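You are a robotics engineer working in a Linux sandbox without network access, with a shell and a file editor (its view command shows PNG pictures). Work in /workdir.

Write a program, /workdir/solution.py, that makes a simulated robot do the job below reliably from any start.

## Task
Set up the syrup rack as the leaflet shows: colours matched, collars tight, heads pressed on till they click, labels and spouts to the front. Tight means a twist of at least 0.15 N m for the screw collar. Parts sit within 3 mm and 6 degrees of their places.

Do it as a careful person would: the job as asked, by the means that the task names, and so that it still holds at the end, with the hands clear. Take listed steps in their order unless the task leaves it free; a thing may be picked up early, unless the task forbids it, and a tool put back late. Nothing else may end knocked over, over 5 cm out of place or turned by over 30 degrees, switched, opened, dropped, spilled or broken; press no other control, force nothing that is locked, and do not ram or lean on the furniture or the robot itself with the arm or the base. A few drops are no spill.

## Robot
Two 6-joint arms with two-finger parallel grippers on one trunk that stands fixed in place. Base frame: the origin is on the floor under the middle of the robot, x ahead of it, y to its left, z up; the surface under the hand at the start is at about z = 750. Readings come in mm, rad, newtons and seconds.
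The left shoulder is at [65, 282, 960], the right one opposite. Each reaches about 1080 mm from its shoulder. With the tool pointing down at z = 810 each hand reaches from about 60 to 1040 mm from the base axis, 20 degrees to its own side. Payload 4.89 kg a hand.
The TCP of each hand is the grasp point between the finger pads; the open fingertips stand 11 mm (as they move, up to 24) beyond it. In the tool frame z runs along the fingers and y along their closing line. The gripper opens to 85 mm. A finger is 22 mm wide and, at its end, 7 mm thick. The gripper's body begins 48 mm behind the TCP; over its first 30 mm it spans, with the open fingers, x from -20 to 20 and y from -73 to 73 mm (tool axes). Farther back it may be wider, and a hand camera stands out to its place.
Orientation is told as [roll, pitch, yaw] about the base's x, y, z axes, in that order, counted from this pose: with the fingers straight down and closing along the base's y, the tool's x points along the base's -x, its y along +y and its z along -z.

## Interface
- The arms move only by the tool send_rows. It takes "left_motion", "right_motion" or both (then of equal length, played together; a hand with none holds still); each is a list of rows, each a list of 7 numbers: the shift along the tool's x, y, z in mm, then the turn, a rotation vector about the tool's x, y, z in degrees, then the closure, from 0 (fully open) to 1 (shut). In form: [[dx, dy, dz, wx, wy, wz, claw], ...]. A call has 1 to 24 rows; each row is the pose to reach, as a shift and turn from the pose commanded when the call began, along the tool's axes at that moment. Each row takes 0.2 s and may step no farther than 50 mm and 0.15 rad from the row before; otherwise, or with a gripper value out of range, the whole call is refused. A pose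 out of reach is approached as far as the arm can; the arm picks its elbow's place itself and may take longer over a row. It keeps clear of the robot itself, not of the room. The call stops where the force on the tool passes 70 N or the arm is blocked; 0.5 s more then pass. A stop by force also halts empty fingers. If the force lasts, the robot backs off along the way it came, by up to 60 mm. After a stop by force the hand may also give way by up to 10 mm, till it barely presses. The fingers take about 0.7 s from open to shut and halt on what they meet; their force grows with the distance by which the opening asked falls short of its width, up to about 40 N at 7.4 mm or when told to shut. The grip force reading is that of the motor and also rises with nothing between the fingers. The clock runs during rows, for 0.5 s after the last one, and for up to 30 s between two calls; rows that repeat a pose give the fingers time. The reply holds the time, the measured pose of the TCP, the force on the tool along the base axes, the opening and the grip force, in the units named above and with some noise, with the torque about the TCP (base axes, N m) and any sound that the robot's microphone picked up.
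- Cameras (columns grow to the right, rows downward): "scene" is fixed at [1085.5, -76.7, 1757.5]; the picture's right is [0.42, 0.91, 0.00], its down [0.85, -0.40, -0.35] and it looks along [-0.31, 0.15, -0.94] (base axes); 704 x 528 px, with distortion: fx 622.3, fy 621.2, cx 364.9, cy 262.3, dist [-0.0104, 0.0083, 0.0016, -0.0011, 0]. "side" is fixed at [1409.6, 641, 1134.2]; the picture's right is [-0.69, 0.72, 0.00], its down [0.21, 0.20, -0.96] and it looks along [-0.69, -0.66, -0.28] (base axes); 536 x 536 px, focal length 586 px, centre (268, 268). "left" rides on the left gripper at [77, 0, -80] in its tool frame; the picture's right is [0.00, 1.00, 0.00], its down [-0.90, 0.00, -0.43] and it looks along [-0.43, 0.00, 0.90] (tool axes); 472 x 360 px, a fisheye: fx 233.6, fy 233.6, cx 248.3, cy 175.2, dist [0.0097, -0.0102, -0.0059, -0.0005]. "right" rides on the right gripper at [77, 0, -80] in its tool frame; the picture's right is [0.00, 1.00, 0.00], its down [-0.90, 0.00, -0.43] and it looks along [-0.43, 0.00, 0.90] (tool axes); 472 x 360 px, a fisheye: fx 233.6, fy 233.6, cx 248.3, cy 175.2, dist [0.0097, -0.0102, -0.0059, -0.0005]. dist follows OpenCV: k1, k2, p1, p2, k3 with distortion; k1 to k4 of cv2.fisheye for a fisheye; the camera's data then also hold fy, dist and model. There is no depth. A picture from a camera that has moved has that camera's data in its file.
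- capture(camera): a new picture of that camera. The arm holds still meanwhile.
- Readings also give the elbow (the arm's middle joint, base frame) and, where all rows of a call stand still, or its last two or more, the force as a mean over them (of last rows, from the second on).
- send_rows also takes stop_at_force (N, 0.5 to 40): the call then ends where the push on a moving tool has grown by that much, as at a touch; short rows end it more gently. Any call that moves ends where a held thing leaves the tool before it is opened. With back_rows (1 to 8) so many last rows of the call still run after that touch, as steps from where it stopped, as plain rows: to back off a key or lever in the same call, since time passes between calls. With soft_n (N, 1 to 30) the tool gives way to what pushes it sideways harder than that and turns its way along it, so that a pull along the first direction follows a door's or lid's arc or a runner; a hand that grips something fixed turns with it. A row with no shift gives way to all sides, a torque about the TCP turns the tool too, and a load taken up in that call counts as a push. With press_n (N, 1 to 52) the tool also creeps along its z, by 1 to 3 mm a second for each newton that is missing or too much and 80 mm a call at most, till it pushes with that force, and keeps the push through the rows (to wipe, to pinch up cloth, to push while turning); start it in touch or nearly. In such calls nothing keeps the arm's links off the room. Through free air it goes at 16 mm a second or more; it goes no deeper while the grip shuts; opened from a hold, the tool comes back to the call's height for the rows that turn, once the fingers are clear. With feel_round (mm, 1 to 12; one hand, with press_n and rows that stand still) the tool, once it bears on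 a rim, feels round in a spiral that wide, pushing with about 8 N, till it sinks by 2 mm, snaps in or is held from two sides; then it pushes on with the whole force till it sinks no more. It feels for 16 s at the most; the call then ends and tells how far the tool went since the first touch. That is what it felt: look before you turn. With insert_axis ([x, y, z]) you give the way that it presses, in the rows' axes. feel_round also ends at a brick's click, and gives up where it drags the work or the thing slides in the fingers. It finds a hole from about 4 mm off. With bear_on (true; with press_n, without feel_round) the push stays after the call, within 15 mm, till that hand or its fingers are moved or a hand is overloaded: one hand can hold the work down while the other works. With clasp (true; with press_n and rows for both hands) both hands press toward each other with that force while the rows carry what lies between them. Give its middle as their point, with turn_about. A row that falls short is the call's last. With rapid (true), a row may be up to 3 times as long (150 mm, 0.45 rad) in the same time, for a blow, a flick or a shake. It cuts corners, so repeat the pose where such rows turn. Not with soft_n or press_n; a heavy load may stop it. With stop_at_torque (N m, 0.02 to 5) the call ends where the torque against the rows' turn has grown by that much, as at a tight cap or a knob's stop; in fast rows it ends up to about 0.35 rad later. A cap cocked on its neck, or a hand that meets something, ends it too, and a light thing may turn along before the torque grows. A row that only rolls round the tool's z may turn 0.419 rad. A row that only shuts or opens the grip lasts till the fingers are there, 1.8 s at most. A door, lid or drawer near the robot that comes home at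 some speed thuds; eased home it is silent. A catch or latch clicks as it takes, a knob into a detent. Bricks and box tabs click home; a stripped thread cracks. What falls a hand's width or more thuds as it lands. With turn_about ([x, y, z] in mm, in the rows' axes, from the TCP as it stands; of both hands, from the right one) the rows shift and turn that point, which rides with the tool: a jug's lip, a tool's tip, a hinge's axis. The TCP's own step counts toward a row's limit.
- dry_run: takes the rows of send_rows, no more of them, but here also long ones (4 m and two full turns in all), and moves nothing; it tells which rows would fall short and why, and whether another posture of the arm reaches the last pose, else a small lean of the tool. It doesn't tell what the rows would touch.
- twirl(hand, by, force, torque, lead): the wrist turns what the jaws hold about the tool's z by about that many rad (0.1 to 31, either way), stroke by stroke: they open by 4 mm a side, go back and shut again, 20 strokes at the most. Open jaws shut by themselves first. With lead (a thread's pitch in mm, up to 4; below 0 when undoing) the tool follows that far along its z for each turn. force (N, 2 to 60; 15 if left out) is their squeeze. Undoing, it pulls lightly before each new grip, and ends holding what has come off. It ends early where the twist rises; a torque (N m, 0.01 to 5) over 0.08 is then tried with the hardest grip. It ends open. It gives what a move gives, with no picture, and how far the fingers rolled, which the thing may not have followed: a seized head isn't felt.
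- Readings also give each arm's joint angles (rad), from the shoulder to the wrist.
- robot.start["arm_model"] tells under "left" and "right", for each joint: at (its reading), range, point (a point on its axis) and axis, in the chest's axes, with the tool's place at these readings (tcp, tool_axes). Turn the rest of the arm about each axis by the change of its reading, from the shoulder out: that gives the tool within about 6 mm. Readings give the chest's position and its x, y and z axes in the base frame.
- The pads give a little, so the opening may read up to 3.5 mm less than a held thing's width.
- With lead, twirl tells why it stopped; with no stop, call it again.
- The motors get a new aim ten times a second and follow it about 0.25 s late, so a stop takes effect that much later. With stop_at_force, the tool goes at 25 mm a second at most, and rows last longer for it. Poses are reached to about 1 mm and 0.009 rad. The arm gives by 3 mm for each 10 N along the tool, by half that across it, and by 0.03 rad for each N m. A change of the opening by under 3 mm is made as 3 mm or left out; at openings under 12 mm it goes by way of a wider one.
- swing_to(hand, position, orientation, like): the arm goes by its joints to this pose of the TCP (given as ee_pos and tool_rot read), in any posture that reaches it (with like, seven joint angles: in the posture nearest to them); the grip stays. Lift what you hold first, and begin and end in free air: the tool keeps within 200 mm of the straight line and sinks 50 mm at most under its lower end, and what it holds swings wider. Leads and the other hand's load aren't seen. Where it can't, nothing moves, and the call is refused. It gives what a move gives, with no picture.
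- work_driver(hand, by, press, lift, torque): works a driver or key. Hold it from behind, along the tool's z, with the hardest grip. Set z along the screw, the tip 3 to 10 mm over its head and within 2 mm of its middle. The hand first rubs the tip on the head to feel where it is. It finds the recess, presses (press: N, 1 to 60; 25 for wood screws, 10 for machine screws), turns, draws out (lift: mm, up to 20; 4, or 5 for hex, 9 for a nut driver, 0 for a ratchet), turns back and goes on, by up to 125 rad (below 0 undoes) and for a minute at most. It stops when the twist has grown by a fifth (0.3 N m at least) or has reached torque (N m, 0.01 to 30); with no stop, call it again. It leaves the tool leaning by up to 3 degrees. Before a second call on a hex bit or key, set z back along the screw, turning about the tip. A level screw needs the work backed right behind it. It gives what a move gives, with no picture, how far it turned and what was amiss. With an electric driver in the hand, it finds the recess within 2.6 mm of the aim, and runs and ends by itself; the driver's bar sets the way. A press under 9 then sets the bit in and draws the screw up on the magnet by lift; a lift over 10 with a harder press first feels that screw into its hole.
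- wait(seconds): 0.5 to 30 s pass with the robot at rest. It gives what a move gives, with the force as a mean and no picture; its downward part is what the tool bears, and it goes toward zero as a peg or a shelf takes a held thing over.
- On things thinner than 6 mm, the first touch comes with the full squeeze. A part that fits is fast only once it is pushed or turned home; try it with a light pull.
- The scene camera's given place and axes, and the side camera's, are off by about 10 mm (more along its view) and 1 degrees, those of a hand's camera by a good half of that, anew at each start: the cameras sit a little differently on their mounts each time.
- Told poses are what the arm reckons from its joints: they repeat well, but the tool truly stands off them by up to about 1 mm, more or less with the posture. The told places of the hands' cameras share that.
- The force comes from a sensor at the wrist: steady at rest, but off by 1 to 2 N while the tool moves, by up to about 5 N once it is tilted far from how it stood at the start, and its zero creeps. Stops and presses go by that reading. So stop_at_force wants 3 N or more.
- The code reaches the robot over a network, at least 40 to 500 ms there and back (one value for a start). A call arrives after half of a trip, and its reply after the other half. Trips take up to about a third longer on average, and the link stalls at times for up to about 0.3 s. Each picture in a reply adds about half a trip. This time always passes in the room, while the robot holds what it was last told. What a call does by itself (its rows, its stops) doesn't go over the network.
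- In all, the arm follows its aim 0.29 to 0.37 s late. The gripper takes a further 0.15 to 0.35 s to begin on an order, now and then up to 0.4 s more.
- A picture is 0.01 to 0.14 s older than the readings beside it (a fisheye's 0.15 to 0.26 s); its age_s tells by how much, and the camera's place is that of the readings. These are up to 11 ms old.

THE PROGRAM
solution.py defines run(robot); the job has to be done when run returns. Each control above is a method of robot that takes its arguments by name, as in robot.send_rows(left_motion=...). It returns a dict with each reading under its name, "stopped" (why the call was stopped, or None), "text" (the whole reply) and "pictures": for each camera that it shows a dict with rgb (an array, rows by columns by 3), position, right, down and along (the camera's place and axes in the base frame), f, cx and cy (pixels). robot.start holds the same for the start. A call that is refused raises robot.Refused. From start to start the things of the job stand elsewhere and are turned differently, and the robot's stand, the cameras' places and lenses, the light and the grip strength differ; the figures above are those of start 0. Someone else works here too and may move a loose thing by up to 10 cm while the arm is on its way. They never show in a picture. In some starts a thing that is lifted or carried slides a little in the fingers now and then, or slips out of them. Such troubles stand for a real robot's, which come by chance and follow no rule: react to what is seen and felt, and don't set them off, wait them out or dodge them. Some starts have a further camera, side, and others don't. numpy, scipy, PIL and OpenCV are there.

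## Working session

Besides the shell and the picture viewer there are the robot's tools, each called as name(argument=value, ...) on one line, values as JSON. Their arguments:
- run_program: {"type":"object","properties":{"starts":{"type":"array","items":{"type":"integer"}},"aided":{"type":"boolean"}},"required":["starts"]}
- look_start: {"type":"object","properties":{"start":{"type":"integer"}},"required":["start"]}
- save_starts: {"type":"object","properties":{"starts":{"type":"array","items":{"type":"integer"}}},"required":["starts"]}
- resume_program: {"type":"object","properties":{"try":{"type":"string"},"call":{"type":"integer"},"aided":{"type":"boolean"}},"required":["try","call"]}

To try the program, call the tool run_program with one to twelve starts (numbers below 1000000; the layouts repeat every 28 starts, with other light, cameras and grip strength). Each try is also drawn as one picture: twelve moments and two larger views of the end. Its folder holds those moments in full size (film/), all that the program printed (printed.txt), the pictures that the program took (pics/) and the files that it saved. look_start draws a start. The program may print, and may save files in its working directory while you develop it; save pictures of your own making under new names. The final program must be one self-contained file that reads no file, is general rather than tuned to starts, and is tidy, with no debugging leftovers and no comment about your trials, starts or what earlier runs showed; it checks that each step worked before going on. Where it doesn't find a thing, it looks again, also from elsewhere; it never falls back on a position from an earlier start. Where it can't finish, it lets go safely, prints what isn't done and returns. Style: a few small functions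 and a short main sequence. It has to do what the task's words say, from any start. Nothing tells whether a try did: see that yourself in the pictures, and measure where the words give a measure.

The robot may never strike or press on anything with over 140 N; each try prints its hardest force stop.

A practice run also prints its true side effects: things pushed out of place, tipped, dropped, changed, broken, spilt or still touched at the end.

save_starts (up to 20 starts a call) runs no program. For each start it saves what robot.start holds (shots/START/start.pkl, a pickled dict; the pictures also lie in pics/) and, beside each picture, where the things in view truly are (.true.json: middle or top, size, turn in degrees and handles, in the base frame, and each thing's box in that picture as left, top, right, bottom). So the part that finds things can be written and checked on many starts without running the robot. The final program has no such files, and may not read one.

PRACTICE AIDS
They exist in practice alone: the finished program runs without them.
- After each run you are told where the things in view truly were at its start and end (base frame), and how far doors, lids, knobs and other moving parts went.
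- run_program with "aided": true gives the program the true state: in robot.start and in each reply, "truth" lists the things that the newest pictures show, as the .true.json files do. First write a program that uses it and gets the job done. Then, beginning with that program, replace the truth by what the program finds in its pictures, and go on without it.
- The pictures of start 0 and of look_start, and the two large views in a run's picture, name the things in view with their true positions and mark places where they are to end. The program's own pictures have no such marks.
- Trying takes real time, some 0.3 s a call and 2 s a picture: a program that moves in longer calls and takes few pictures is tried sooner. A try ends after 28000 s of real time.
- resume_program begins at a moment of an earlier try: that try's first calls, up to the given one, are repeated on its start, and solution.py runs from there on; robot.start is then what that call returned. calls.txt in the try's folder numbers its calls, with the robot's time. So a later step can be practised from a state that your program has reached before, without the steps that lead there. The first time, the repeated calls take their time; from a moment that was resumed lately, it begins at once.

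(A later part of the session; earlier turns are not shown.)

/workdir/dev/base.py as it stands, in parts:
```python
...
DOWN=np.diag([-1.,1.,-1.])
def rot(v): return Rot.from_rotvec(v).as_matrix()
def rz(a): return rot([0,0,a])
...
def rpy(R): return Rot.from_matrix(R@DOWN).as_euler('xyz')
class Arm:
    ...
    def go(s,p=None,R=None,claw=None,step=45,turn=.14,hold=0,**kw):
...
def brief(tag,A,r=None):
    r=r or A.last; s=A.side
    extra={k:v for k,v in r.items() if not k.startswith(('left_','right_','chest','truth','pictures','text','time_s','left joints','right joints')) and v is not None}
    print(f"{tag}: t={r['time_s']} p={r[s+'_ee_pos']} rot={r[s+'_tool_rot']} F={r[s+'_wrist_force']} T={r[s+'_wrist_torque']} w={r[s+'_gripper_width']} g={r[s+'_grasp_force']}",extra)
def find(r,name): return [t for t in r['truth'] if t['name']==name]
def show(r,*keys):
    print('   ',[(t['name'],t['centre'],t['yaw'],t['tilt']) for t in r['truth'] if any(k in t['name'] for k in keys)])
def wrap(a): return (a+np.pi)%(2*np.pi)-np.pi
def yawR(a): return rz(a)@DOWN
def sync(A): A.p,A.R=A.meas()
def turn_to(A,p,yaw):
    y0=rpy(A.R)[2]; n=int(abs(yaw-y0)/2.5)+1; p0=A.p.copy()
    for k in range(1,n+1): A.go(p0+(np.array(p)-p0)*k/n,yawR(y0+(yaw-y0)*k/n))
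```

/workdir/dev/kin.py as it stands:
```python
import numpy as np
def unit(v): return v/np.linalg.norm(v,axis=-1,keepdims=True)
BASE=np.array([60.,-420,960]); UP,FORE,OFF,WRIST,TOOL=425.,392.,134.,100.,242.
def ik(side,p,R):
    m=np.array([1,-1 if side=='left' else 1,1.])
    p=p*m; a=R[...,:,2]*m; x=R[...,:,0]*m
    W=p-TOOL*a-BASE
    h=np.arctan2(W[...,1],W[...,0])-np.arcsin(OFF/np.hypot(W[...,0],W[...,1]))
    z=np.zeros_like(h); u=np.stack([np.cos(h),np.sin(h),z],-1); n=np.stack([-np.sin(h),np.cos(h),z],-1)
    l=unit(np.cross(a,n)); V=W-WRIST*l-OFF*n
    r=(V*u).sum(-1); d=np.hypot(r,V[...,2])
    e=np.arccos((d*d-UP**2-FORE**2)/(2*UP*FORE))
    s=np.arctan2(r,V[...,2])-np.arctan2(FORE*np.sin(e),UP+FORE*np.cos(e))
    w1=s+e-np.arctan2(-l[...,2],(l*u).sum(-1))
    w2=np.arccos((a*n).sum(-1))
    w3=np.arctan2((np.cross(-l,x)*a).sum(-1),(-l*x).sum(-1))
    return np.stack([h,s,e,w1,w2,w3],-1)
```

resume_program(try="runs/005_start1", call=74, aided=true)

```text
start 1: the program ran to its end; ended at 261 s after 32 calls; force stops 0; side effects: none; picture: runs/006_start1/film.png
truly, at the start (base frame, mm): syrup rack middle [711.0, -7.0, 768.0], turned -96.0 degrees; vanilla flask middle [833.0, -225.0, 825.0], turned 63.0 degrees; cream pump middle [645.0, 260.0, 840.0], turned 90.0 degrees; caramel flask middle [610.0, -302.0, 825.0], turned 121.0 degrees; orange pump middle [645.0, 332.0, 840.0], turned 90.0 degrees; mint flask middle [721.0, -214.0, 825.0], turned -95.0 degrees; green pump middle [645.0, 188.0, 840.0], turned 90.0 degrees; screw collar middle [815.0, 188.0, 766.0], turned 90.0 degrees; cream pump head middle [744.0, 332.0, 768.0], turned 90.0 degrees; screw collar middle [815.0, 260.0, 766.0], turned 90.0 degrees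; orange pump head middle [756.0, 185.0, 768.0], turned 7.0 degrees; screw collar middle [806.0, 320.0, 766.0], turned -72.0 degrees; green pump head middle [744.0, 260.0, 768.0], turned 90.0 degrees; coffee cup middle [473.0, 287.0, 784.0], turned -175.0 degrees; wide draining board middle [730.0, 260.0, 814.0], turned 90.0 degrees; leaflet middle [440.0, 0.0, 883.0], turned 90.0 degrees
truly, at the end (base frame, mm): syrup rack middle [711.0, -7.0, 768.0], turned -96.0 degrees; vanilla flask middle [719.0, 64.0, 827.0], turned -96.0 degrees; cream pump middle [645.0, 260.0, 840.0], turned 90.0 degrees; caramel flask middle [711.0, -6.0, 827.0], turned -95.0 degrees; orange pump middle [711.0, -6.0, 858.0], turned 19.0 degrees; mint flask middle [703.0, -77.0, 827.0], turned -96.0 degrees; green pump middle [645.0, 188.0, 840.0], turned 90.0 degrees; screw collar middle [711.0, -6.0, 892.0], turned 92.0 degrees; cream pump head middle [744.0, 332.0, 768.0], turned 90.0 degrees; screw collar middle [815.0, 260.0, 766.0], turned 90.0 degrees; orange pump head middle [615.0, 2.0, 760.0], turned 80.0 degrees; screw collar middle [806.0, 320.0, 766.0], turned -72.0 degrees; green pump head middle [744.0, 260.0, 768.0], turned 90.0 degrees; leaflet middle [440.0, 0.0, 883.0], turned 90.0 degrees; wide draining board middle [730.0, 260.0, 814.0], turned 90.0 degrees; narrow draining board middle [721.0, -261.0, 753.0], turned 95.0 degrees
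27.0], -95.0, 0), ('orange pump', [711.0, -6.0, 858.0], 19.0, 0), ('orange pump head', [702.0, 8.0, 950.0], -123.0, 1)]
push: t=247.5 p=[713.0, 1.0, 971.3] rot=[0.005, 0.004, 2.662] F=[-0.8, 0.0, 7.6] T=[0.05, 0.01, 0.0] w=24.8 g=45.7 {}
    [('caramel flask', [711.0, -6.0, 827.0], -95.0, 0), ('orange pump', [711.0, -6.0, 858.0], 19.0, 0), ('orange pump head', [702.0, 8.0, 950.0], -123.0, 1)]
push: t=248.9 p=[713.2, 0.9, 971.3] rot=[0.005, 0.005, 2.662] F=[-1.2, 0.1, 11.0] T=[0.07, 0.01, -0.01] w=24.8 g=45.9 {}
    [('caramel flask', [711.0, -6.0, 827.0], -95.0, 0), ('orange pump', [711.0, -6.0, 858.0], 19.0, 0), ('orange pump head', [702.0, 8.0, 950.0], -123.0, 1)]
push: t=250.3 p=[713.2, 0.7, 971.3] rot=[0.005, 0.007, 2.661] F=[-1.5, 0.5, 14.8] T=[0.02, 0.05, 0.0] w=24.8 g=45.5 {}
    [('caramel flask', [711.0, -6.0, 827.0], -95.0, 0), ('orange pump', [711.0, -6.0, 858.0], 19.0, 0), ('orange pump head', [702.0, 8.0, 950.0], -123.0, 1)]
push: t=251.7 p=[713.1, 0.9, 971.2] rot=[0.007, 0.008, 2.662] F=[-0.9, -0.4, 17.9] T=[-0.04, 0.01, 0.01] w=24.8 g=45.7 {}
    [('caramel flask', [711.0, -6.0, 827.0], -95.0, 0), ('orange pump', [711.0, -6.0, 858.0], 19.0, 0), ('orange pump head', [702.0, 8.0, 950.0], -123.0, 1)]
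push: t=253.1 p=[713.5, 0.7, 971.2] rot=[0.007, 0.008, 2.662] F=[-1.8, 0.8, 22.0] T=[-0.03, 0.09, 0.0] w=24.8 g=46.0 {}
    [('caramel flask', [711.0, -6.0, 827.0], -95.0, 0), ('orange pump', [711.0, -6.0, 858.0], 19.0, 0), ('orange pump head', [702.0, 8.0, 950.0], -123.0, 1)]
push: t=254.5 p=[713.6, 0.9, 971.0] rot=[0.007, 0.012, 2.661] F=[-1.3, 0.2, 24.7] T=[-0.04, 0.05, 0.0] w=24.8 g=45.7 {}
    [('caramel flask', [711.0, -6.0, 827.0], -95.0, 0), ('orange pump', [711.0, -6.0, 858.0], 19.0, 0), ('orange pump head', [703.0, 8.0, 950.0], -123.0, 2)]
push: t=255.9 p=[713.6, 1.0, 970.3] rot=[0.005, 0.016, 2.661] F=[-0.1, 1.8, 27.6] T=[-0.03, 0.04, 0.0] w=24.8 g=45.6 {}
    [('caramel flask', [711.0, -7.0, 827.0], -95.0, 0), ('orange pump', [711.0, -6.0, 858.0], 19.0, 0), ('orange pump head', [703.0, 8.0, 950.0], -123.0, 3)]
pull: t=256.9 p=[713.3, 1.1, 970.3] rot=[0.004, 0.011, 2.662] F=[1.4, 0.0, 12.2] T=[0.0, -0.09, 0.02] w=24.8 g=45.9 {}
    [('caramel flask', [711.0, -6.0, 827.0], -95.0, 0), ('orange pump', [711.0, -6.0, 858.0], 19.0, 0), ('orange pump head', [702.0, 8.0, 950.0], -123.0, 3)]
    [('caramel flask', [711.0, -6.0, 827.0], -95.0, 0), ('orange pump', [711.0, -6.0, 858.0], 19.0, 0), ('orange pump head', [615.0, 2.0, 760.0], 80.0, 94)]
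```

```bash
cd /workdir; head -42 runs/006_start1/printed.txt | grep -v "^right_\|^chest\|^left_" | cut -c1-420
```

```text
twirl: t=219.4 p=[711.5, -6.1, 914.4] rot=[-0.004, 0.009, -0.22] F=[-0.1, -0.3, 0.6] T=[0.05, -0.03, 0.01] w=52.0 g=0.0 {'stopped': 'the twist at the wrist rose to the torque asked for', 'fingers rolled': 0.646, 'strokes': 3}
    [('syrup rack', [711.0, -7.0, 768.0], -96.0, 0), ('caramel flask', [711.0, -6.0, 827.0], -95.0, 0), ('screw collar', [711.0, -6.0, 892.0], 92.0, 0), ('screw collar', [815.0, 260.0, 766.0], 90.0, 0), ('screw collar', [806.0, 320.0, 766.0], -72.0, 0)]
time_s: 219.4
fingers rolled: 0.646
strokes: 3
stopped: the twist at the wrist rose to the torque asked for
head grip: t=230.1 p=[754.4, 198.6, 789.8] rot=[-0.002, 0.002, -1.446] F=[0.1, 0.2, 1.1] T=[-0.01, 0.01, 0.01] w=24.8 g=45.3 {}
    [('caramel flask', [711.0, -6.0, 827.0], -95.0, 0), ('orange pump', [711.0, -6.0, 858.0], 19.0, 0), ('orange pump head', [701.0, 7.0, 969.0], -123.0, 1)]
down: t=243.5 p=[712.4, -0.4, 971.3] rot=[0.003, 0.002, 2.662] F=[-0.5, -0.2, 1.0] T=[0.04, -0.06, 0.01] w=24.8 g=46.0 {'stopped': "stopped in row 3 (left hand): the force on the tool changed by as much as was asked; the commanded pose now lies on the row's line, as far along as the tool got", 'stopped in row 3 (left hand)': "the force on the tool changed by as much as was asked; the commanded pose now lies on the ro
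    [('caramel flask', [711.0, -6.0, 827.0], -95.0, 0), ('orange pump', [711.0, -6.0, 858.0], 19.0, 0), ('orange pump head', [701.0, 7.0, 950.0], -123.0, 1)]
turn: t=244.7 p=[712.8, 1.1, 971.4] rot=[0.003, 0.002, 2.662] F=[-0.2, -0.3, 0.0] T=[0.05, -0.04, 0.0] w=24.8 g=46.1 {'left hand out of reach, approached as far as the arm can': 'row 1 (row 1: joint 6 at its end (1 is at the shoulder); short by 1.0 mm and 0.105 rad)'}
    [('caramel flask', [711.0, -6.0, 827.0], -95.0, 0), ('orange pump', [711.0, -6.0, 858.0], 19.0, 0), ('orange pump head', [701.0, 8.0, 950.0], -123.0, 1)]
push: t=246.1 p=[712.9, 1.0, 971.3] rot=[0.003, 0.004, 2.662] F=[-0.5, -0.3, 3.8] T=[0.06, -0.02, 0.0] w=24.8 g=45.6 {}
    [('caramel flask', [711.0, -6.0, 827.0], -95.0, 0), ('orange pump', [711.0, -6.0, 858.0], 19.0, 0), ('orange pump head', [702.0, 8.0, 950.0], -123.0, 1)]
push: t=247.5 p=[713.0, 1.0, 971.3] rot=[0.005, 0.004, 2.662] F=[-0.8, 0.0, 7.6] T=[0.05, 0.01, 0.0] w=24.8 g=45.7 {}
    [('caramel flask', [711.0, -6.0, 827.0], -95.0, 0), ('orange pump', [711.0, -6.0, 858.0], 19.0, 0), ('orange pump head', [702.0, 8.0, 950.0], -123.0, 1)]
push: t=248.9 p=[713.2, 0.9, 971.3] rot=[0.005, 0.005, 2.662] F=[-1.2, 0.1, 11.0] T=[0.07, 0.01, -0.01] w=24.8 g=45.9 {}
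    [('caramel flask', [711.0, -6.0, 827.0], -95.0, 0), ('orange pump', [711.0, -6.0, 858.0], 19.0, 0), ('orange pump head', [702.0, 8.0, 950.0], -123.0, 1)]
push: t=250.3 p=[713.2, 0.7, 971.3] rot=[0.005, 0.007, 2.661] F=[-1.5, 0.5, 14.8] T=[0.02, 0.05, 0.0] w=24.8 g=45.5 {}
    [('caramel flask', [711.0, -6.0, 827.0], -95.0, 0), ('orange pump', [711.0, -6.0, 858.0], 19.0, 0), ('orange pump head', [702.0, 8.0, 950.0], -123.0, 1)]
push: t=251.7 p=[713.1, 0.9, 971.2] rot=[0.007, 0.008, 2.662] F=[-0.9, -0.4, 17.9] T=[-0.04, 0.01, 0.01] w=24.8 g=45.7 {}
    [('caramel flask', [711.0, -6.0, 827.0], -95.0, 0), ('orange pump', [711.0, -6.0, 858.0], 19.0, 0), ('orange pump head', [702.0, 8.0, 950.0], -123.0, 1)]
```

```bash
cd /workdir; sed -n '74,80p' runs/006_start1/calls.txt; cat dev/base.py > solution.py; cat >> solution.py <<'E'
def run(robot):
    S=robot.start
    L=Arm(robot,'left'); R=Arm(robot,'right'); L.claw=.4
    P=np.array([711,-6.3])
    L.go([*P,914]); L.go(claw=1); brief('grip',L)
    for k in range(8):
        r=L.go(R=L.R@rz(.02),hold=2); brief('tw',L); show(r,'collar','caramel','rack')
        if abs(r['left_wrist_torque'][2])>.3: break
    L.go(claw=.4); sync(L)
    L.go([*P,1000]); turn_to(L,[*P,1000],0); robot.capture(camera='left')
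    h=find(S,'orange pump head')[0]; hy=np.radians(h['yaw']); c=np.array(h['centre'][:2])-14*np.array([np.sin(hy),-np.cos(hy)])
    g=hy+np.pi/2
    turn_to(L,[*c,1000],g); L.go([*c,850],claw=.5); robot.capture(camera='left'); L.go([*c,790]); L.go(claw=1); brief('head grip',L); robot.capture(camera='left')
    L.go([*c,1020]); turn_to(L,[*P,1020],np.radians(-6)); L.go([*P,990]); r=robot.capture(camera='left'); show(r,'orange','caramel')
    r=L.go([*P,940],stop_at_force=4,step=10); brief('down',L); show(r,'orange','caramel'); robot.capture(camera='left')
    for k in range(12):
        r=L.go(L.p-[0,0,2],hold=2); brief('push',L); show(r,'orange')
        if r['left_wrist_force'][2]>45: break
    for k in range(6):
        r=L.go(L.p+[0,0,4]); brief('pull',L); show(L.last,'orange')
        if r['left_wrist_force'][2]<-2: break
    L.go(claw=.4); L.go([*P,1020]); show(L.last,'orange','caramel'); robot.capture(camera='left'); robot.capture(camera='side')
E
```

```text
74 194.3 s twirl
75 195.3 s send_rows
76 219.4 s twirl
77 220.6 s send_rows
78 221.8 s send_rows
79 222.0 s capture
80 225.3 s send_rows
```

resume_program(try="runs/006_start1", call=76, aided=true)

```text
start 1: the program ran to its end; ended at 275 s after 43 calls; force stops 0; side effects: none; picture: runs/007_start1/film.png
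truly, at the start (base frame, mm): syrup rack middle [711.0, -7.0, 768.0], turned -96.0 degrees; vanilla flask middle [833.0, -225.0, 825.0], turned 63.0 degrees; cream pump middle [645.0, 260.0, 840.0], turned 90.0 degrees; caramel flask middle [610.0, -302.0, 825.0], turned 121.0 degrees; orange pump middle [645.0, 332.0, 840.0], turned 90.0 degrees; mint flask middle [721.0, -214.0, 825.0], turned -95.0 degrees; green pump middle [645.0, 188.0, 840.0], turned 90.0 degrees; screw collar middle [815.0, 188.0, 766.0], turned 90.0 degrees; cream pump head middle [744.0, 332.0, 768.0], turned 90.0 degrees; screw collar middle [815.0, 260.0, 766.0], turned 90.0 degrees; orange pump head middle [756.0, 185.0, 768.0], turned 7.0 degrees; screw collar middle [806.0, 320.0, 766.0], turned -72.0 degrees; green pump head middle [744.0, 260.0, 768.0], turned 90.0 degrees; coffee cup middle [473.0, 287.0, 784.0], turned -175.0 degrees; wide draining board middle [730.0, 260.0, 814.0], turned 90.0 degrees; leaflet middle [440.0, 0.0, 883.0], turned 90.0 degrees
truly, at the end (base frame, mm): syrup rack middle [711.0, -7.0, 768.0], turned -96.0 degrees; vanilla flask middle [719.0, 64.0, 827.0], turned -96.0 degrees; cream pump middle [645.0, 260.0, 840.0], turned 90.0 degrees; caramel flask middle [711.0, -7.0, 827.0], turned -98.0 degrees; orange pump middle [711.0, -7.0, 858.0], turned 16.0 degrees; mint flask middle [703.0, -77.0, 827.0], turned -96.0 degrees; green pump middle [645.0, 188.0, 840.0], turned 90.0 degrees; screw collar middle [711.0, -7.0, 892.0], turned 89.0 degrees; cream pump head middle [744.0, 332.0, 768.0], turned 90.0 degrees; screw collar middle [815.0, 260.0, 766.0], turned 90.0 degrees; orange pump head middle [698.0, -5.0, 939.0], turned -97.0 degrees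; screw collar middle [806.0, 320.0, 766.0], turned -72.0 degrees; green pump head middle [744.0, 260.0, 768.0], turned 90.0 degrees; leaflet middle [440.0, 0.0, 883.0], turned 90.0 degrees; wide draining board middle [730.0, 260.0, 814.0], turned 90.0 degrees; narrow draining board middle [721.0, -261.0, 753.0], turned 95.0 degrees
.0, -5.0, 943.0], -97.0, 1)]
push: t=260.9 p=[710.6, -6.6, 964.6] rot=[-0.002, -0.011, -0.11] F=[-2.6, 1.2, 20.6] T=[0.09, 0.08, 0.04] w=24.8 g=46.0 {}
    [('orange pump', [711.0, -7.0, 858.0], 15.0, 0), ('orange pump head', [698.0, -5.0, 943.0], -97.0, 1)]
push: t=262.3 p=[710.4, -6.4, 964.1] rot=[-0.003, -0.012, -0.11] F=[-2.5, 0.3, 24.2] T=[0.11, 0.07, 0.02] w=24.8 g=46.2 {}
    [('orange pump', [711.0, -7.0, 858.0], 16.0, 0), ('orange pump head', [698.0, -5.0, 943.0], -97.0, 1)]
push: t=263.7 p=[710.8, -6.8, 960.3] rot=[-0.002, -0.011, -0.11] F=[-2.8, 0.9, 21.3] T=[0.12, 0.05, 0.02] w=24.8 g=46.4 {'heard': 'snap'}
    [('orange pump', [711.0, -7.0, 858.0], 16.0, 0), ('orange pump head', [698.0, -5.0, 939.0], -97.0, 1)]
push: t=265.1 p=[710.6, -6.6, 960.1] rot=[-0.003, -0.012, -0.11] F=[-2.0, 0.0, 25.2] T=[0.07, 0.04, 0.03] w=24.8 g=45.9 {}
    [('orange pump', [711.0, -7.0, 858.0], 16.0, 0), ('orange pump head', [698.0, -5.0, 939.0], -97.0, 1)]
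push: t=266.5 p=[710.8, -6.9, 960.1] rot=[-0.002, -0.012, -0.11] F=[-3.8, 1.6, 28.8] T=[0.12, 0.08, 0.05] w=24.8 g=46.0 {}
    [('orange pump', [711.0, -7.0, 858.0], 16.0, 0), ('orange pump head', [698.0, -5.0, 939.0], -97.0, 1)]
pull: t=267.5 p=[710.7, -6.6, 960.1] rot=[-0.003, -0.012, -0.11] F=[-1.6, -0.3, 21.3] T=[0.08, 0.01, 0.02] w=24.8 g=46.0 {}
    [('orange pump', [711.0, -7.0, 858.0], 16.0, 0), ('orange pump head', [698.0, -5.0, 939.0], -97.0, 1)]
pull: t=268.5 p=[710.8, -6.8, 960.1] rot=[-0.002, -0.009, -0.11] F=[-2.1, 0.6, 13.9] T=[0.05, -0.01, 0.04] w=24.8 g=45.5 {}
    [('orange pump', [711.0, -7.0, 858.0], 16.0, 0), ('orange pump head', [698.0, -5.0, 939.0], -97.0, 1)]
pull: t=269.5 p=[710.6, -6.6, 960.2] rot=[-0.002, -0.007, -0.11] F=[0.0, -1.2, 6.2] T=[0.02, -0.05, 0.03] w=24.8 g=45.9 {}
    [('orange pump', [711.0, -7.0, 858.0], 16.0, 0), ('orange pump head', [698.0, -5.0, 939.0], -97.0, 1)]
pull: t=270.5 p=[710.6, -6.6, 960.2] rot=[0.0, -0.003, -0.11] F=[0.1, -0.5, -1.3] T=[0.05, -0.03, 0.02] w=24.8 g=45.6 {}
    [('orange pump', [711.0, -7.0, 858.0], 16.0, 0), ('orange pump head', [698.0, -5.0, 939.0], -97.0, 0)]
pull: t=271.5 p=[710.8, -6.5, 964.4] rot=[0.0, -0.003, -0.11] F=[-0.3, -0.7, -2.7] T=[0.11, -0.04, 0.0] w=24.8 g=45.8 {}
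    [('orange pump', [711.0, -7.0, 862.0], 16.0, 0), ('orange pump head', [697.0, -5.0, 943.0], -97.0, 0)]
    [('caramel flask', [711.0, -7.0, 827.0], -98.0, 0), ('orange pump', [711.0, -7.0, 858.0], 16.0, 0), ('orange pump head', [698.0, -5.0, 939.0], -97.0, 0)]
```

```bash
cd /workdir; cut -c1-230 runs/007_start1/printed.txt | sed "s/('screw collar', \[8[^)]*)//g"
cat dev/base.py > solution.py; cat >> solution.py <<'E'
def run(robot):
    S=robot.start
    L=Arm(robot,'left'); R=Arm(robot,'right')
    rack=find(S,'syrup rack')[0]; ry=np.radians(rack['yaw']); rc=np.array(rack['centre'][:2])
    g=wrap(ry+np.pi/2); d=np.array([np.cos(ry),np.sin(ry)]); c=rc+35*d
    turn_to(L,[*c,1050],g); L.go([*c,850],claw=.5); robot.capture(camera='left'); L.go([*c,788]); L.go(claw=1); brief('grip',L)
    L.go([*c,810],step=8); r=robot.wait(seconds=1); brief('lift',L,r); show(r,'rack'); robot.capture(camera='left'); robot.capture(camera='side')
    turn_to(L,[690,10,810],g+1.0);r=robot.wait(seconds=1); brief('turn',L,r); show(r,'rack')
    L.go([690,10,780],stop_at_force=8,step=8); brief('down',L); L.go(claw=.5); r=L.go([690,10,1000]); show(r,'rack')
    turn_to(L,[700,150,1050],0); L.go(claw=0)
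    R.go([700,-200,1100]); R.go([700,-60,1000],rot([np.radians(75),0,0])@rz(-np.pi/2)@DOWN); brief('R',R)
    for cl,y in ((0,0),(.41,0),(.8,0),(.41,np.pi/2)):
        turn_to(L,[700,150,1050],y); L.go(claw=cl); L.go(hold=2); brief('L',L); robot.capture(camera='right')
E
```

```text
grip: t=222.6 p=[711.3, -6.2, 914.2] rot=[-0.004, 0.009, -0.22] F=[-0.2, -0.3, 0.7] T=[0.05, -0.03, 0.01] w=33.6 g=45.6 {}
tw: t=224.0 p=[711.3, -6.2, 914.2] rot=[-0.003, 0.009, -0.238] F=[-0.1, -0.5, 0.1] T=[0.07, -0.01, 0.03] w=33.6 g=46.1 {}
    [('syrup rack', [711.0, -7.0, 768.0], -96.0, 0), ('caramel flask', [711.0, -6.0, 827.0], -96.0, 0), ('screw collar', [711.0, -6.0, 892.0], 91.0, 0), , ('screw collar', [806.0, 32
tw: t=225.4 p=[711.3, -6.2, 914.2] rot=[-0.004, 0.009, -0.26] F=[-0.2, -0.5, 0.1] T=[0.07, -0.02, 0.02] w=33.6 g=45.7 {}
    [('syrup rack', [711.0, -7.0, 768.0], -96.0, 0), ('caramel flask', [711.0, -6.0, 827.0], -97.0, 0), ('screw collar', [711.0, -6.0, 892.0], 90.0, 0), , ('screw collar', [806.0, 32
tw: t=226.8 p=[711.3, -6.2, 914.2] rot=[-0.003, 0.009, -0.277] F=[-0.2, -0.5, 0.2] T=[0.03, -0.03, 0.04] w=33.6 g=45.2 {}
    [('syrup rack', [711.0, -7.0, 768.0], -96.0, 0), ('caramel flask', [711.0, -6.0, 827.0], -98.0, 0), ('screw collar', [711.0, -6.0, 892.0], 89.0, 0), , ('screw collar', [806.0, 32
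tw: t=228.2 p=[711.4, -6.4, 914.3] rot=[-0.004, 0.009, -0.288] F=[0.1, -0.8, 0.1] T=[0.04, -0.05, 0.31] w=33.6 g=46.3 {}
    [('syrup rack', [711.0, -7.0, 768.0], -96.0, 0), ('caramel flask', [711.0, -6.0, 827.0], -99.0, 0), ('screw collar', [711.0, -6.0, 892.0], 88.0, 0), , ('screw collar', [806.0, 32
head grip: t=240.6 p=[754.7, 198.4, 789.7] rot=[0.002, 0.005, 1.688] F=[0.1, -0.2, 0.1] T=[0.03, -0.01, 0.01] w=24.8 g=45.4 {}
    [('caramel flask', [711.0, -7.0, 827.0], -99.0, 0), ('orange pump', [711.0, -6.0, 858.0], 15.0, 0), ('orange pump head', [697.0, -5.0, 968.0], -97.0, 1)]
down: t=249.5 p=[710.7, -6.1, 968.4] rot=[0.0, -0.004, -0.11] F=[-0.4, -0.5, -0.6] T=[0.05, -0.1, 0.02] w=24.8 g=45.7 {'stopped': "stopped in row 3 (left hand): the force on the tool changed by as much as was asked; the commanded 
    [('caramel flask', [711.0, -6.0, 827.0], -99.0, 0), ('orange pump', [711.0, -6.0, 858.0], 15.0, 0), ('orange pump head', [698.0, -5.0, 947.0], -97.0, 1)]
push: t=251.2 p=[710.7, -6.2, 968.4] rot=[0.0, -0.004, -0.11] F=[-0.5, -0.5, 2.8] T=[0.06, -0.09, 0.01] w=24.8 g=45.8 {}
    [('orange pump', [711.0, -6.0, 858.0], 15.0, 0), ('orange pump head', [698.0, -5.0, 947.0], -97.0, 1)]
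push: t=252.6 p=[710.8, -6.2, 968.4] rot=[0.0, -0.005, -0.11] F=[-0.7, -0.3, 6.3] T=[0.07, -0.06, 0.02] w=24.8 g=45.7 {}
    [('orange pump', [711.0, -6.0, 858.0], 15.0, 0), ('orange pump head', [698.0, -5.0, 947.0], -97.0, 1)]
push: t=254.0 p=[710.8, -6.2, 968.2] rot=[0.0, -0.007, -0.11] F=[-1.2, 0.0, 9.4] T=[0.08, -0.07, 0.02] w=24.8 g=46.0 {}
    [('orange pump', [711.0, -6.0, 858.0], 15.0, 0), ('orange pump head', [698.0, -5.0, 947.0], -97.0, 1)]
push: t=255.4 p=[710.6, -6.4, 965.7] rot=[0.0, -0.005, -0.11] F=[-1.6, 0.0, 9.6] T=[0.11, 0.0, 0.04] w=24.8 g=45.8 {}
    [('orange pump', [711.0, -7.0, 858.0], 15.0, 0), ('orange pump head', [697.0, -5.0, 944.0], -97.0, 1)]
push: t=256.8 p=[710.5, -6.4, 965.7] rot=[0.0, -0.007, -0.11] F=[-1.6, 0.4, 11.8] T=[0.09, 0.04, 0.03] w=24.8 g=46.1 {}
    [('orange pump', [711.0, -7.0, 858.0], 15.0, 0), ('orange pump head', [697.0, -5.0, 944.0], -97.0, 1)]
push: t=258.1 p=[710.5, -6.5, 965.3] rot=[0.0, -0.007, -0.11] F=[-2.0, 0.7, 15.3] T=[0.1, 0.04, 0.03] w=24.8 g=45.8 {}
    [('orange pump', [711.0, -7.0, 858.0], 15.0, 0), ('orange pump head', [697.0, -5.0, 944.0], -97.0, 1)]
push: t=259.5 p=[710.5, -6.5, 964.7] rot=[-0.002, -0.009, -0.11] F=[-2.3, 0.9, 18.3] T=[0.11, 0.04, 0.04] w=24.8 g=46.3 {}
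    [('orange pump', [711.0, -7.0, 858.0], 15.0, 0), ('orange pump head', [698.0, -5.0, 943.0], -97.0, 1)]
push: t=260.9 p=[710.6, -6.6, 964.6] rot=[-0.002, -0.011, -0.11] F=[-2.6, 1.2, 20.6] T=[0.09, 0.08, 0.04] w=24.8 g=46.0 {}
    [('orange pump', [711.0, -7.0, 858.0], 15.0, 0), ('orange pump head', [698.0, -5.0, 943.0], -97.0, 1)]
push: t=262.3 p=[710.4, -6.4, 964.1] rot=[-0.003, -0.012, -0.11] F=[-2.5, 0.3, 24.2] T=[0.11, 0.07, 0.02] w=24.8 g=46.2 {}
    [('orange pump', [711.0, -7.0, 858.0], 16.0, 0), ('orange pump head', [698.0, -5.0, 943.0], -97.0, 1)]
push: t=263.7 p=[710.8, -6.8, 960.3] rot=[-0.002, -0.011, -0.11] F=[-2.8, 0.9, 21.3] T=[0.12, 0.05, 0.02] w=24.8 g=46.4 {'heard': 'snap'}
    [('orange pump', [711.0, -7.0, 858.0], 16.0, 0), ('orange pump head', [698.0, -5.0, 939.0], -97.0, 1)]
push: t=265.1 p=[710.6, -6.6, 960.1] rot=[-0.003, -0.012, -0.11] F=[-2.0, 0.0, 25.2] T=[0.07, 0.04, 0.03] w=24.8 g=45.9 {}
    [('orange pump', [711.0, -7.0, 858.0], 16.0, 0), ('orange pump head', [698.0, -5.0, 939.0], -97.0, 1)]
push: t=266.5 p=[710.8, -6.9, 960.1] rot=[-0.002, -0.012, -0.11] F=[-3.8, 1.6, 28.8] T=[0.12, 0.08, 0.05] w=24.8 g=46.0 {}
    [('orange pump', [711.0, -7.0, 858.0], 16.0, 0), ('orange pump head', [698.0, -5.0, 939.0], -97.0, 1)]
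pull: t=267.5 p=[710.7, -6.6, 960.1] rot=[-0.003, -0.012, -0.11] F=[-1.6, -0.3, 21.3] T=[0.08, 0.01, 0.02] w=24.8 g=46.0 {}
    [('orange pump', [711.0, -7.0, 858.0], 16.0, 0), ('orange pump head', [698.0, -5.0, 939.0], -97.0, 1)]
pull: t=268.5 p=[710.8, -6.8, 960.1] rot=[-0.002, -0.009, -0.11] F=[-2.1, 0.6, 13.9] T=[0.05, -0.01, 0.04] w=24.8 g=45.5 {}
    [('orange pump', [711.0, -7.0, 858.0], 16.0, 0), ('orange pump head', [698.0, -5.0, 939.0], -97.0, 1)]
pull: t=269.5 p=[710.6, -6.6, 960.2] rot=[-0.002, -0.007, -0.11] F=[0.0, -1.2, 6.2] T=[0.02, -0.05, 0.03] w=24.8 g=45.9 {}
    [('orange pump', [711.0, -7.0, 858.0], 16.0, 0), ('orange pump head', [698.0, -5.0, 939.0], -97.0, 1)]
pull: t=270.5 p=[710.6, -6.6, 960.2] rot=[0.0, -0.003, -0.11] F=[0.1, -0.5, -1.3] T=[0.05, -0.03, 0.02] w=24.8 g=45.6 {}
    [('orange pump', [711.0, -7.0, 858.0], 16.0, 0), ('orange pump head', [698.0, -5.0, 939.0], -97.0, 0)]
pull: t=271.5 p=[710.8, -6.5, 964.4] rot=[0.0, -0.003, -0.11] F=[-0.3, -0.7, -2.7] T=[0.11, -0.04, 0.0] w=24.8 g=45.8 {}
    [('orange pump', [711.0, -7.0, 862.0], 16.0, 0), ('orange pump head', [697.0, -5.0, 943.0], -97.0, 0)]
    [('caramel flask', [711.0, -7.0, 827.0], -98.0, 0), ('orange pump', [711.0, -7.0, 858.0], 16.0, 0), ('orange pump head', [698.0, -5.0, 939.0], -97.0, 0)]
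```

run_program(starts=[18], aided=true)

```text
start 18: the program ran to its end; ended at 55 s after 34 calls; force stops 0; side effects: none; picture: runs/008_start18/film.png
truly, at the start (base frame, mm): syrup rack middle [713.0, 69.0, 768.0], turned -178.0 degrees; vanilla flask middle [753.0, -283.0, 825.0], turned 85.0 degrees; cream pump middle [645.0, 260.0, 840.0], turned 90.0 degrees; caramel flask middle [594.0, -263.0, 825.0], turned 66.0 degrees; orange pump middle [645.0, 332.0, 840.0], turned 90.0 degrees; mint flask middle [725.0, -200.0, 825.0], turned 9.0 degrees; green pump middle [645.0, 188.0, 840.0], turned 90.0 degrees; screw collar middle [815.0, 188.0, 766.0], turned 90.0 degrees; cream pump head middle [746.0, 345.0, 768.0], turned -130.0 degrees; screw collar middle [815.0, 260.0, 766.0], turned 90.0 degrees; orange pump head middle [759.0, 193.0, 768.0], turned 145.0 degrees; screw collar middle [811.0, 319.0, 766.0], turned -33.0 degrees; green pump head middle [735.0, 266.0, 768.0], turned -142.0 degrees; coffee cup middle [416.0, 288.0, 784.0], turned 175.0 degrees; wide draining board middle [730.0, 260.0, 814.0], turned 90.0 degrees; leaflet middle [440.0, 0.0, 883.0], turned 90.0 degrees
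truly, at the end (base frame, mm): syrup rack middle [709.0, 40.0, 771.0], turned -121.0 degrees; vanilla flask middle [753.0, -283.0, 825.0], turned 85.0 degrees; cream pump middle [645.0, 260.0, 840.0], turned 90.0 degrees; caramel flask middle [594.0, -263.0, 825.0], turned 66.0 degrees; orange pump middle [645.0, 332.0, 840.0], turned 90.0 degrees; mint flask middle [725.0, -200.0, 825.0], turned 9.0 degrees; green pump middle [645.0, 188.0, 840.0], turned 90.0 degrees; screw collar middle [815.0, 188.0, 766.0], turned 90.0 degrees; cream pump head middle [745.0, 345.0, 768.0], turned -131.0 degrees; screw collar middle [815.0, 260.0, 766.0], turned 90.0 degrees; orange pump head middle [758.0, 193.0, 768.0], turned 145.0 degrees; screw collar middle [811.0, 319.0, 766.0], turned -33.0 degrees; green pump head middle [734.0, 266.0, 768.0], turned -142.0 degrees; wide draining board middle [730.0, 260.0, 814.0], turned 90.0 degrees; leaflet middle [440.0, 0.0, 883.0], turned 90.0 degrees; narrow draining board middle [719.0, -244.0, 753.0], turned 93.0 degrees
grip: t=8.8 p=[676.9, 67.7, 787.9] rot=[-0.004, 0.003, -1.539] F=[-2.8, -0.3, 1.4] T=[0.1, 0.33, -0.07] w=19.5 g=46.6 {}
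lift: t=12.2 p=[677.7, 68.0, 809.2] rot=[-0.007, 0.003, -1.539] F=[-0.2, 0.1, -14.8] T=[-0.01, 0.5, -0.02] w=19.5 g=46.5 {}
    [('syrup rack', [713.0, 69.0, 788.0], -178.0, 1)]
turn: t=17.8 p=[689.8, 9.8, 809.9] rot=[-0.005, 0.002, -0.536] F=[-0.2, 0.5, -14.7] T=[-0.53, 0.25, 0.01] w=19.5 g=46.6 {}
    [('syrup rack', [708.0, 41.0, 789.0], -121.0, 1)]
down: t=20.0 p=[689.8, 8.8, 791.0] rot=[0.024, 0.003, -0.537] F=[-0.1, -1.9, -11.4] T=[-0.09, 0.17, -0.04] w=19.5 g=46.8 {'stopped': "stopped in row 4 (left hand): the force on the tool changed by as much as was asked; the commanded pose now lies on the row's line, as far along as the tool got", 'stopped in row 4 (left hand)': "the force on the tool changed by as much as was asked; the commanded pose now lies on the row's line, as far along as the tool got"}
    [('syrup rack', [709.0, 40.0, 771.0], -121.0, 2)]
R: t=33.1 p=[699.8, -59.8, 1000.6] rot=[-0.014, 1.306, -1.583] F=[-1.5, 4.1, 1.3] T=[-0.39, 0.0, -0.15] w=85.2 g=0.1 {}
L: t=37.0 p=[702.9, 157.1, 1045.9] rot=[-0.021, 0.007, -0.003] F=[-0.4, 0.4, -0.1] T=[-0.05, -0.07, 0.0] w=85.2 g=0.0 {}
L: t=42.1 p=[702.9, 157.1, 1045.9] rot=[-0.021, 0.007, -0.003] F=[0.0, 0.1, 0.3] T=[-0.01, -0.02, -0.01] w=50.0 g=0.2 {}
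L: t=47.0 p=[702.9, 157.1, 1045.9] rot=[-0.021, 0.007, -0.003] F=[-0.2, 0.2, 0.3] T=[-0.02, -0.05, -0.01] w=17.2 g=0.1 {}
L: t=54.3 p=[702.5, 157.3, 1046.5] rot=[0.011, 0.026, 1.569] F=[0.0, 0.0, 0.1] T=[0.02, -0.01, 0.0] w=50.0 g=0.1 {}
```

```bash
cd /workdir; df -h . | tail -1; mkdir -p src; cat > src/10_geometry.py <<'E'
import itertools

import cv2
import numpy as np
from scipy.optimize import least_squares
from scipy.spatial.transform import Rotation

# ---------------------------------------------------------------- poses (4 x 4, mm)

X, Y, Z = np.eye(3)
inv = np.linalg.inv


def shift(x=0.0, y=0.0, z=0.0):
    pose = np.eye(4)
    pose[:3, 3] = x, y, z
    return pose


def turn(axis, degrees):
    return nudge(np.r_[0, 0, 0, np.radians(degrees) * axis])


def nudge(six):
    """The pose made of a shift and a rotation vector."""
    pose = shift(*six[:3])
    pose[:3, :3] = cv2.Rodrigues(np.array(six[3:], float))[0]
    return pose


def six_of(pose):
    return np.r_[pose[:3, 3], Rotation.from_matrix(pose[:3, :3]).as_rotvec()]


def apply(pose, points):
    return points @ np.swapaxes(pose[..., :3, :3], -1, -2) + pose[..., None, :3, 3]


def length(vectors):
    return np.linalg.norm(vectors, axis=-1)


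def unit(vectors):
    return vectors / np.maximum(length(vectors), 1e-9)[..., None]


def dot(a, b):
    return (a * b).sum(-1)


def tilt_of(pose):
    return np.degrees(np.arccos(np.clip(pose[2, 2], -1, 1)))


def heading_of(pose):
    return np.degrees(np.arctan2(pose[1, 0], pose[0, 0]))


def grid(*axes):
    return np.stack(np.meshgrid(*axes, indexing="ij"), -1).reshape(-1, len(axes)).astype(float)


DOWN = turn(Y, 180)
E
cat > dev/survey_tail.py <<'E'
import sys,pickle
MOUNT=np.eye(4); MOUNT[:3,:3]=np.array([[0,1,0],[-.9028,0,-.43],[-.43,0,.9028]]).T; MOUNT[:3,3]=77,0,-80
def view_pose(target,azimuth,lean,distance):
    cam=shift(*target)@turn(Z,azimuth)@turn(Y,-lean)@shift(z=distance)@turn(Y,15)@DOWN
    return cam@shift(-77,0,80)
def go_pose(A,T):
    y0=rpy(A.R)[2]; y1=rpy(T[:3,:3])[2]
    if abs(y1-y0)>2.5: A.go((A.p+T[:3,3])/2,yawR((y0+y1)/2))
    A.go(T[:3,3],T[:3,:3])
LOG=[]
def cap(robot,A,name,tag):
    r=robot.capture(camera=name); p=dict(r['pictures'][name]); p['png']=cv2.imencode('.png',p.pop('rgb'))[1]
    LOG.append(dict(cam=name,tag=tag,pic=p,read={k:v for k,v in A.last.items() if k not in('pictures','text','truth')},truth=r['truth']))
VIEWS=[((700,-300),0,25,440),((740,-280),80,30,470),((720,-260),150,10,430),((740,-260),0,-5,420),((720,-300),-80,30,470),((760,-20),20,15,420)]
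def run(robot):
    S=robot.start; T={}
    for t in S['truth']: T.setdefault(t['name'],t)
    arms={'right':Arm(robot,'right'),'left':Arm(robot,'left')}
    for s,m in (('right',1),('left',-1)):
        A=arms[s]; A.go([A.p[0],A.p[1],1120]); A.go([450,-450*m,1120])
    cap(robot,A,'scene','scene')
    for s,m in (('right',1),('left',-1)):
        A=arms[s]
        for (x,y),az,lean,d in VIEWS:
            go_pose(A,view_pose((x,y*m,750),az*m,lean,d)); cap(robot,A,s,'survey')
            if any('reach' in k for k in A.last): print('short',s,x,y,az,A.last['text'][-200:])
        if s=='right':
            for n in ['vanilla flask','caramel flask','mint flask','syrup rack']:
                if n not in T: continue
                c=T[n]['centre']
                far=np.hypot(c[0]-60,c[1]+420)>800
                if c[0]<640: az,lean=(90,25) if c[1]>-330 else (-60,25)
                else: az,lean=(10,35) if far else (20,15)
                P=view_pose(c,az,lean,300 if c[0]>640 else 340)
                go_pose(A,shift(z=1090-P[2,3])@P if c[0]<700 else A and P); go_pose(A,P); cap(robot,A,s,n)
                A.go([A.p[0]-20,A.p[1],1080])
        else:
            c=np.array(T['cream pump']['centre'])
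            for tgt,lean,d,tag in ((c+[0,0,50],10,200,'pumps'),(c+[125,0,-70],15,270,'board'),(c+[130,0,-70],10,190,'board')):
                go_pose(A,view_pose(tgt,0,lean,d)); cap(robot,A,s,tag)
            A.go([A.p[0]-60,A.p[1],1000]); A.go([A.p[0]-40,A.p[1],1090])
        go_pose(A,shift(450,-450*m,1120)@DOWN)
    pickle.dump(LOG,open('log.pkl','wb'))
E
cat src/10_geometry.py dev/base.py dev/survey_tail.py > solution.py; python3 - <<'E'
import sys; sys.path.insert(0,'dev')
from solution import *
from kin import ik
np.set_printoptions(precision=2,suppress=True)
for (x,y),az,lean,d in VIEWS:
    P=view_pose((x,y,750),az,lean,d); print(P[:3,3],P[:3,2],ik('right',P[:3,3],P[:3,:3]), (P@MOUNT)[:3,3],(P@MOUNT)[:3,2])
E
```

```text
/dev/vda        252G  1.6G   80G   2% /Traceback (most recent call last):
  File "<stdin>", line 6, in <module>
  File "/workdir/solution.py", line 107, in view_pose
    cam=shift(*target)@turn(Z,azimuth)@turn(Y,-lean)@shift(z=distance)@turn(Y,15)@DOWN
        ~~~~~~~~~~~~~~~~~~~~~~~~~~~~~~~~~~~~~~~~~~~~~~~~~~~~~~~~~~~~~~~~~~~~~~~~~^~~~~
ValueError: matmul: Input operand 1 has a mismatch in its core dimension 0, with gufunc signature (n?,k),(k,m?)->(n?,m?) (size 3 is different from 4)
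```

```bash
cd /workdir; sed -i 's/@DOWN/@turn(Y,180)/g' dev/survey_tail.py
cat src/10_geometry.py dev/base.py dev/survey_tail.py > solution.py; python3 - <<'E'
import sys; sys.path.insert(0,'dev')
from solution import *
from kin import ik
np.set_printoptions(precision=2,suppress=True)
for (x,y),az,lean,d in VIEWS:
    P=view_pose((x,y,750),az,lean,d); print(P[:3,3],P[:3,2],ik('right',P[:3,3],P[:3,:3]), (P@MOUNT)[:3,3],(P@MOUNT)[:3,2])
E
```

```text
[ 603.77 -300.   1083.36] [ 0.17  0.   -0.98] [-0.03  0.04  1.74  1.95  1.57 -0.03] [ 514.05 -300.   1148.78] [ 0.58  0.   -0.81]
[ 715.7  -417.79 1099.69] [ 0.04  0.25 -0.97] [-0.3   0.34  1.29  1.6   1.31 -1.7 ] [ 699.19 -511.43 1157.03] [ 0.11  0.64 -0.76]
[ 724.27 -262.47 1087.06] [ 0.08 -0.04 -1.  ] [ 0.05  0.39  1.26  1.72  1.62 -2.57] [ 784.67 -297.33 1173.47] [-0.3   0.17 -0.94]
[ 821.6  -260.   1066.89] [-0.34  0.   -0.94] [0.03  nan  nan  nan 1.56 0.03] [ 776.61 -260.   1168.4 ] [ 0.1  0.  -1. ]
[ 695.7  -162.21 1099.69] [ 0.04 -0.25 -0.97] [0.28 0.48 1.09 1.54 1.83 1.68] [ 679.19  -68.57 1157.03] [ 0.11 -0.64 -0.76]
[ 730.21  -30.84 1075.69] [ 0.  0. -1.] [0.35 0.7  0.79 1.49 1.57 0.  ] [ 657.85  -57.18 1155.69] [ 0.4   0.15 -0.9 ]/workdir/dev/kin.py:12: RuntimeWarning: invalid value encountered in arccos
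  e=np.arccos((d*d-UP**2-FORE**2)/(2*UP*FORE))
```

```bash
cd /workdir; sed -i 's/((740,-260),0,-5,420)/((660,-260),0,0,430)/; s/((760,-20),20,15,420)/((760,-20),20,18,425)/' dev/survey_tail.py
cat src/10_geometry.py dev/base.py dev/survey_tail.py > solution.py
```

```text
(no output)
```

run_program(starts=[0,14,26], aided=true)

```text
start 0: the program ran to its end; ended at 85 s after 57 calls; force stops 0; side effects: none; picture: runs/009_start0/film.png
truly, at the start (base frame, mm): syrup rack middle [838.0, -17.0, 768.0], turned 161.0 degrees; vanilla flask middle [895.0, -273.0, 825.0], turned 0.0 degrees; cream pump middle [745.0, 260.0, 840.0], turned 90.0 degrees; caramel flask middle [638.0, -237.0, 817.0], turned 85.0 degrees; orange pump middle [745.0, 332.0, 840.0], turned 90.0 degrees; mint flask middle [809.0, -236.0, 825.0], turned 16.0 degrees; green pump middle [745.0, 188.0, 840.0], turned 90.0 degrees; screw collar middle [915.0, 188.0, 766.0], turned 90.0 degrees; cream pump head middle [844.0, 332.0, 768.0], turned 90.0 degrees; screw collar middle [915.0, 260.0, 766.0], turned 90.0 degrees; orange pump head middle [844.0, 188.0, 768.0], turned 90.0 degrees; screw collar middle [915.0, 332.0, 766.0], turned 90.0 degrees; green pump head middle [844.0, 260.0, 768.0], turned 90.0 degrees; coffee cup middle [520.0, 289.0, 784.0], turned 178.0 degrees; leaflet middle [546.0, -7.0, 883.0], turned 89.0 degrees; wide draining board middle [830.0, 260.0, 814.0], turned 90.0 degrees
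truly, at the end (base frame, mm): syrup rack middle [838.0, -17.0, 768.0], turned 161.0 degrees; vanilla flask middle [895.0, -273.0, 825.0], turned 0.0 degrees; cream pump middle [745.0, 260.0, 840.0], turned 90.0 degrees; caramel flask middle [638.0, -237.0, 817.0], turned 85.0 degrees; orange pump middle [745.0, 332.0, 840.0], turned 90.0 degrees; mint flask middle [809.0, -236.0, 825.0], turned 16.0 degrees; green pump middle [745.0, 188.0, 840.0], turned 90.0 degrees; screw collar middle [915.0, 188.0, 766.0], turned 90.0 degrees; cream pump head middle [844.0, 332.0, 768.0], turned 90.0 degrees; screw collar middle [915.0, 260.0, 766.0], turned 90.0 degrees; orange pump head middle [844.0, 188.0, 768.0], turned 90.0 degrees; screw collar middle [915.0, 332.0, 766.0], turned 90.0 degrees; green pump head middle [844.0, 260.0, 768.0], turned 90.0 degrees; saucer middle [564.0, 453.0, 761.0], turned -79.0 degrees; wooden tray middle [518.0, -391.0, 757.0], turned 91.0 degrees; coffee cup middle [520.0, 289.0, 784.0], turned 178.0 degrees

start 14: the program ran to its end; ended at 86 s after 57 calls; force stops 0; side effects: none; picture: runs/009_start14/film.png
truly, at the start (base frame, mm): syrup rack middle [719.0, 36.0, 768.0], turned -9.0 degrees; vanilla flask middle [709.0, -56.0, 788.0], turned -96.0 degrees; cream pump middle [645.0, 310.0, 840.0], turned 90.0 degrees; caramel flask middle [532.0, -178.0, 818.0], turned 176.0 degrees; orange pump middle [645.0, 382.0, 840.0], turned 90.0 degrees; mint flask middle [673.0, -329.0, 775.0], turned 69.0 degrees; green pump middle [645.0, 238.0, 840.0], turned 90.0 degrees; screw collar middle [815.0, 238.0, 766.0], turned 90.0 degrees; cream pump head middle [744.0, 382.0, 768.0], turned 90.0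 degrees; screw collar middle [815.0, 310.0, 766.0], turned 90.0 degrees; orange pump head middle [744.0, 238.0, 768.0], turned 90.0 degrees; screw collar middle [830.0, 391.0, 766.0], turned 108.0 degrees; green pump head middle [744.0, 310.0, 768.0], turned 90.0 degrees; leaflet middle [440.0, 50.0, 883.0], turned 90.0 degrees; coffee cup middle [415.0, 340.0, 784.0], turned -180.0 degrees; wide draining board middle [730.0, 310.0, 814.0], turned 90.0 degrees
truly, at the end (base frame, mm): syrup rack middle [719.0, 36.0, 768.0], turned -9.0 degrees; vanilla flask middle [709.0, -56.0, 788.0], turned -96.0 degrees; cream pump middle [645.0, 310.0, 840.0], turned 90.0 degrees; caramel flask middle [532.0, -178.0, 818.0], turned 176.0 degrees; orange pump middle [645.0, 382.0, 840.0], turned 90.0 degrees; mint flask middle [673.0, -329.0, 775.0], turned 69.0 degrees; green pump middle [645.0, 238.0, 840.0], turned 90.0 degrees; screw collar middle [815.0, 238.0, 766.0], turned 90.0 degrees; cream pump head middle [744.0, 382.0, 768.0], turned 90.0 degrees; screw collar middle [815.0, 310.0, 766.0], turned 90.0 degrees; orange pump head middle [744.0, 238.0, 768.0], turned 90.0 degrees; screw collar middle [830.0, 391.0, 766.0], turned 108.0 degrees; green pump head middle [744.0, 310.0, 768.0], turned 90.0 degrees; coffee cup middle [415.0, 340.0, 784.0], turned -180.0 degrees; saucer middle [492.0, 511.0, 761.0], turned -75.0 degrees; wooden tray middle [431.0, -380.0, 757.0], turned 91.0 degrees

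start 26: the program ran to its end; ended at 84 s after 57 calls; force stops 0; side effects: none; picture: runs/009_start26/film.png
truly, at the start (base frame, mm): syrup rack middle [799.0, -11.0, 768.0], turned 82.0 degrees; vanilla flask middle [826.0, -286.0, 825.0], turned 17.0 degrees; cream pump middle [695.0, 260.0, 840.0], turned 90.0 degrees; caramel flask middle [630.0, -96.0, 775.0], turned 7.0 degrees; orange pump middle [695.0, 332.0, 840.0], turned 90.0 degrees; mint flask middle [779.0, -204.0, 825.0], turned 36.0 degrees; green pump middle [695.0, 188.0, 840.0], turned 90.0 degrees; screw collar middle [865.0, 188.0, 766.0], turned 90.0 degrees; cream pump head middle [796.0, 329.0, 768.0], turned -10.0 degrees; screw collar middle [865.0, 260.0, 766.0], turned 90.0 degrees; orange pump head middle [794.0, 188.0, 768.0], turned 90.0 degrees; screw collar middle [865.0, 332.0, 766.0], turned 90.0 degrees; green pump head middle [794.0, 260.0, 768.0], turned 90.0 degrees; coffee cup middle [441.0, 287.0, 784.0], turned -174.0 degrees; leaflet middle [497.0, -39.0, 883.0], turned 90.0 degrees; saucer middle [492.0, 455.0, 761.0], turned -100.0 degrees
truly, at the end (base frame, mm): syrup rack middle [799.0, -11.0, 768.0], turned 82.0 degrees; vanilla flask middle [826.0, -286.0, 825.0], turned 17.0 degrees; cream pump middle [695.0, 260.0, 840.0], turned 90.0 degrees; caramel flask middle [630.0, -96.0, 775.0], turned 7.0 degrees; orange pump middle [695.0, 332.0, 840.0], turned 90.0 degrees; mint flask middle [779.0, -204.0, 825.0], turned 36.0 degrees; green pump middle [695.0, 188.0, 840.0], turned 90.0 degrees; screw collar middle [865.0, 188.0, 766.0], turned 90.0 degrees; cream pump head middle [796.0, 329.0, 768.0], turned -10.0 degrees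; screw collar middle [865.0, 260.0, 766.0], turned 90.0 degrees; orange pump head middle [794.0, 188.0, 768.0], turned 90.0 degrees; screw collar middle [865.0, 332.0, 766.0], turned 90.0 degrees; green pump head middle [794.0, 260.0, 768.0], turned 90.0 degrees; saucer middle [492.0, 455.0, 761.0], turned -100.0 degrees; wooden tray middle [442.0, -425.0, 757.0], turned 93.0 degrees; coffee cup middle [441.0, 287.0, 784.0], turned -174.0 degrees
```

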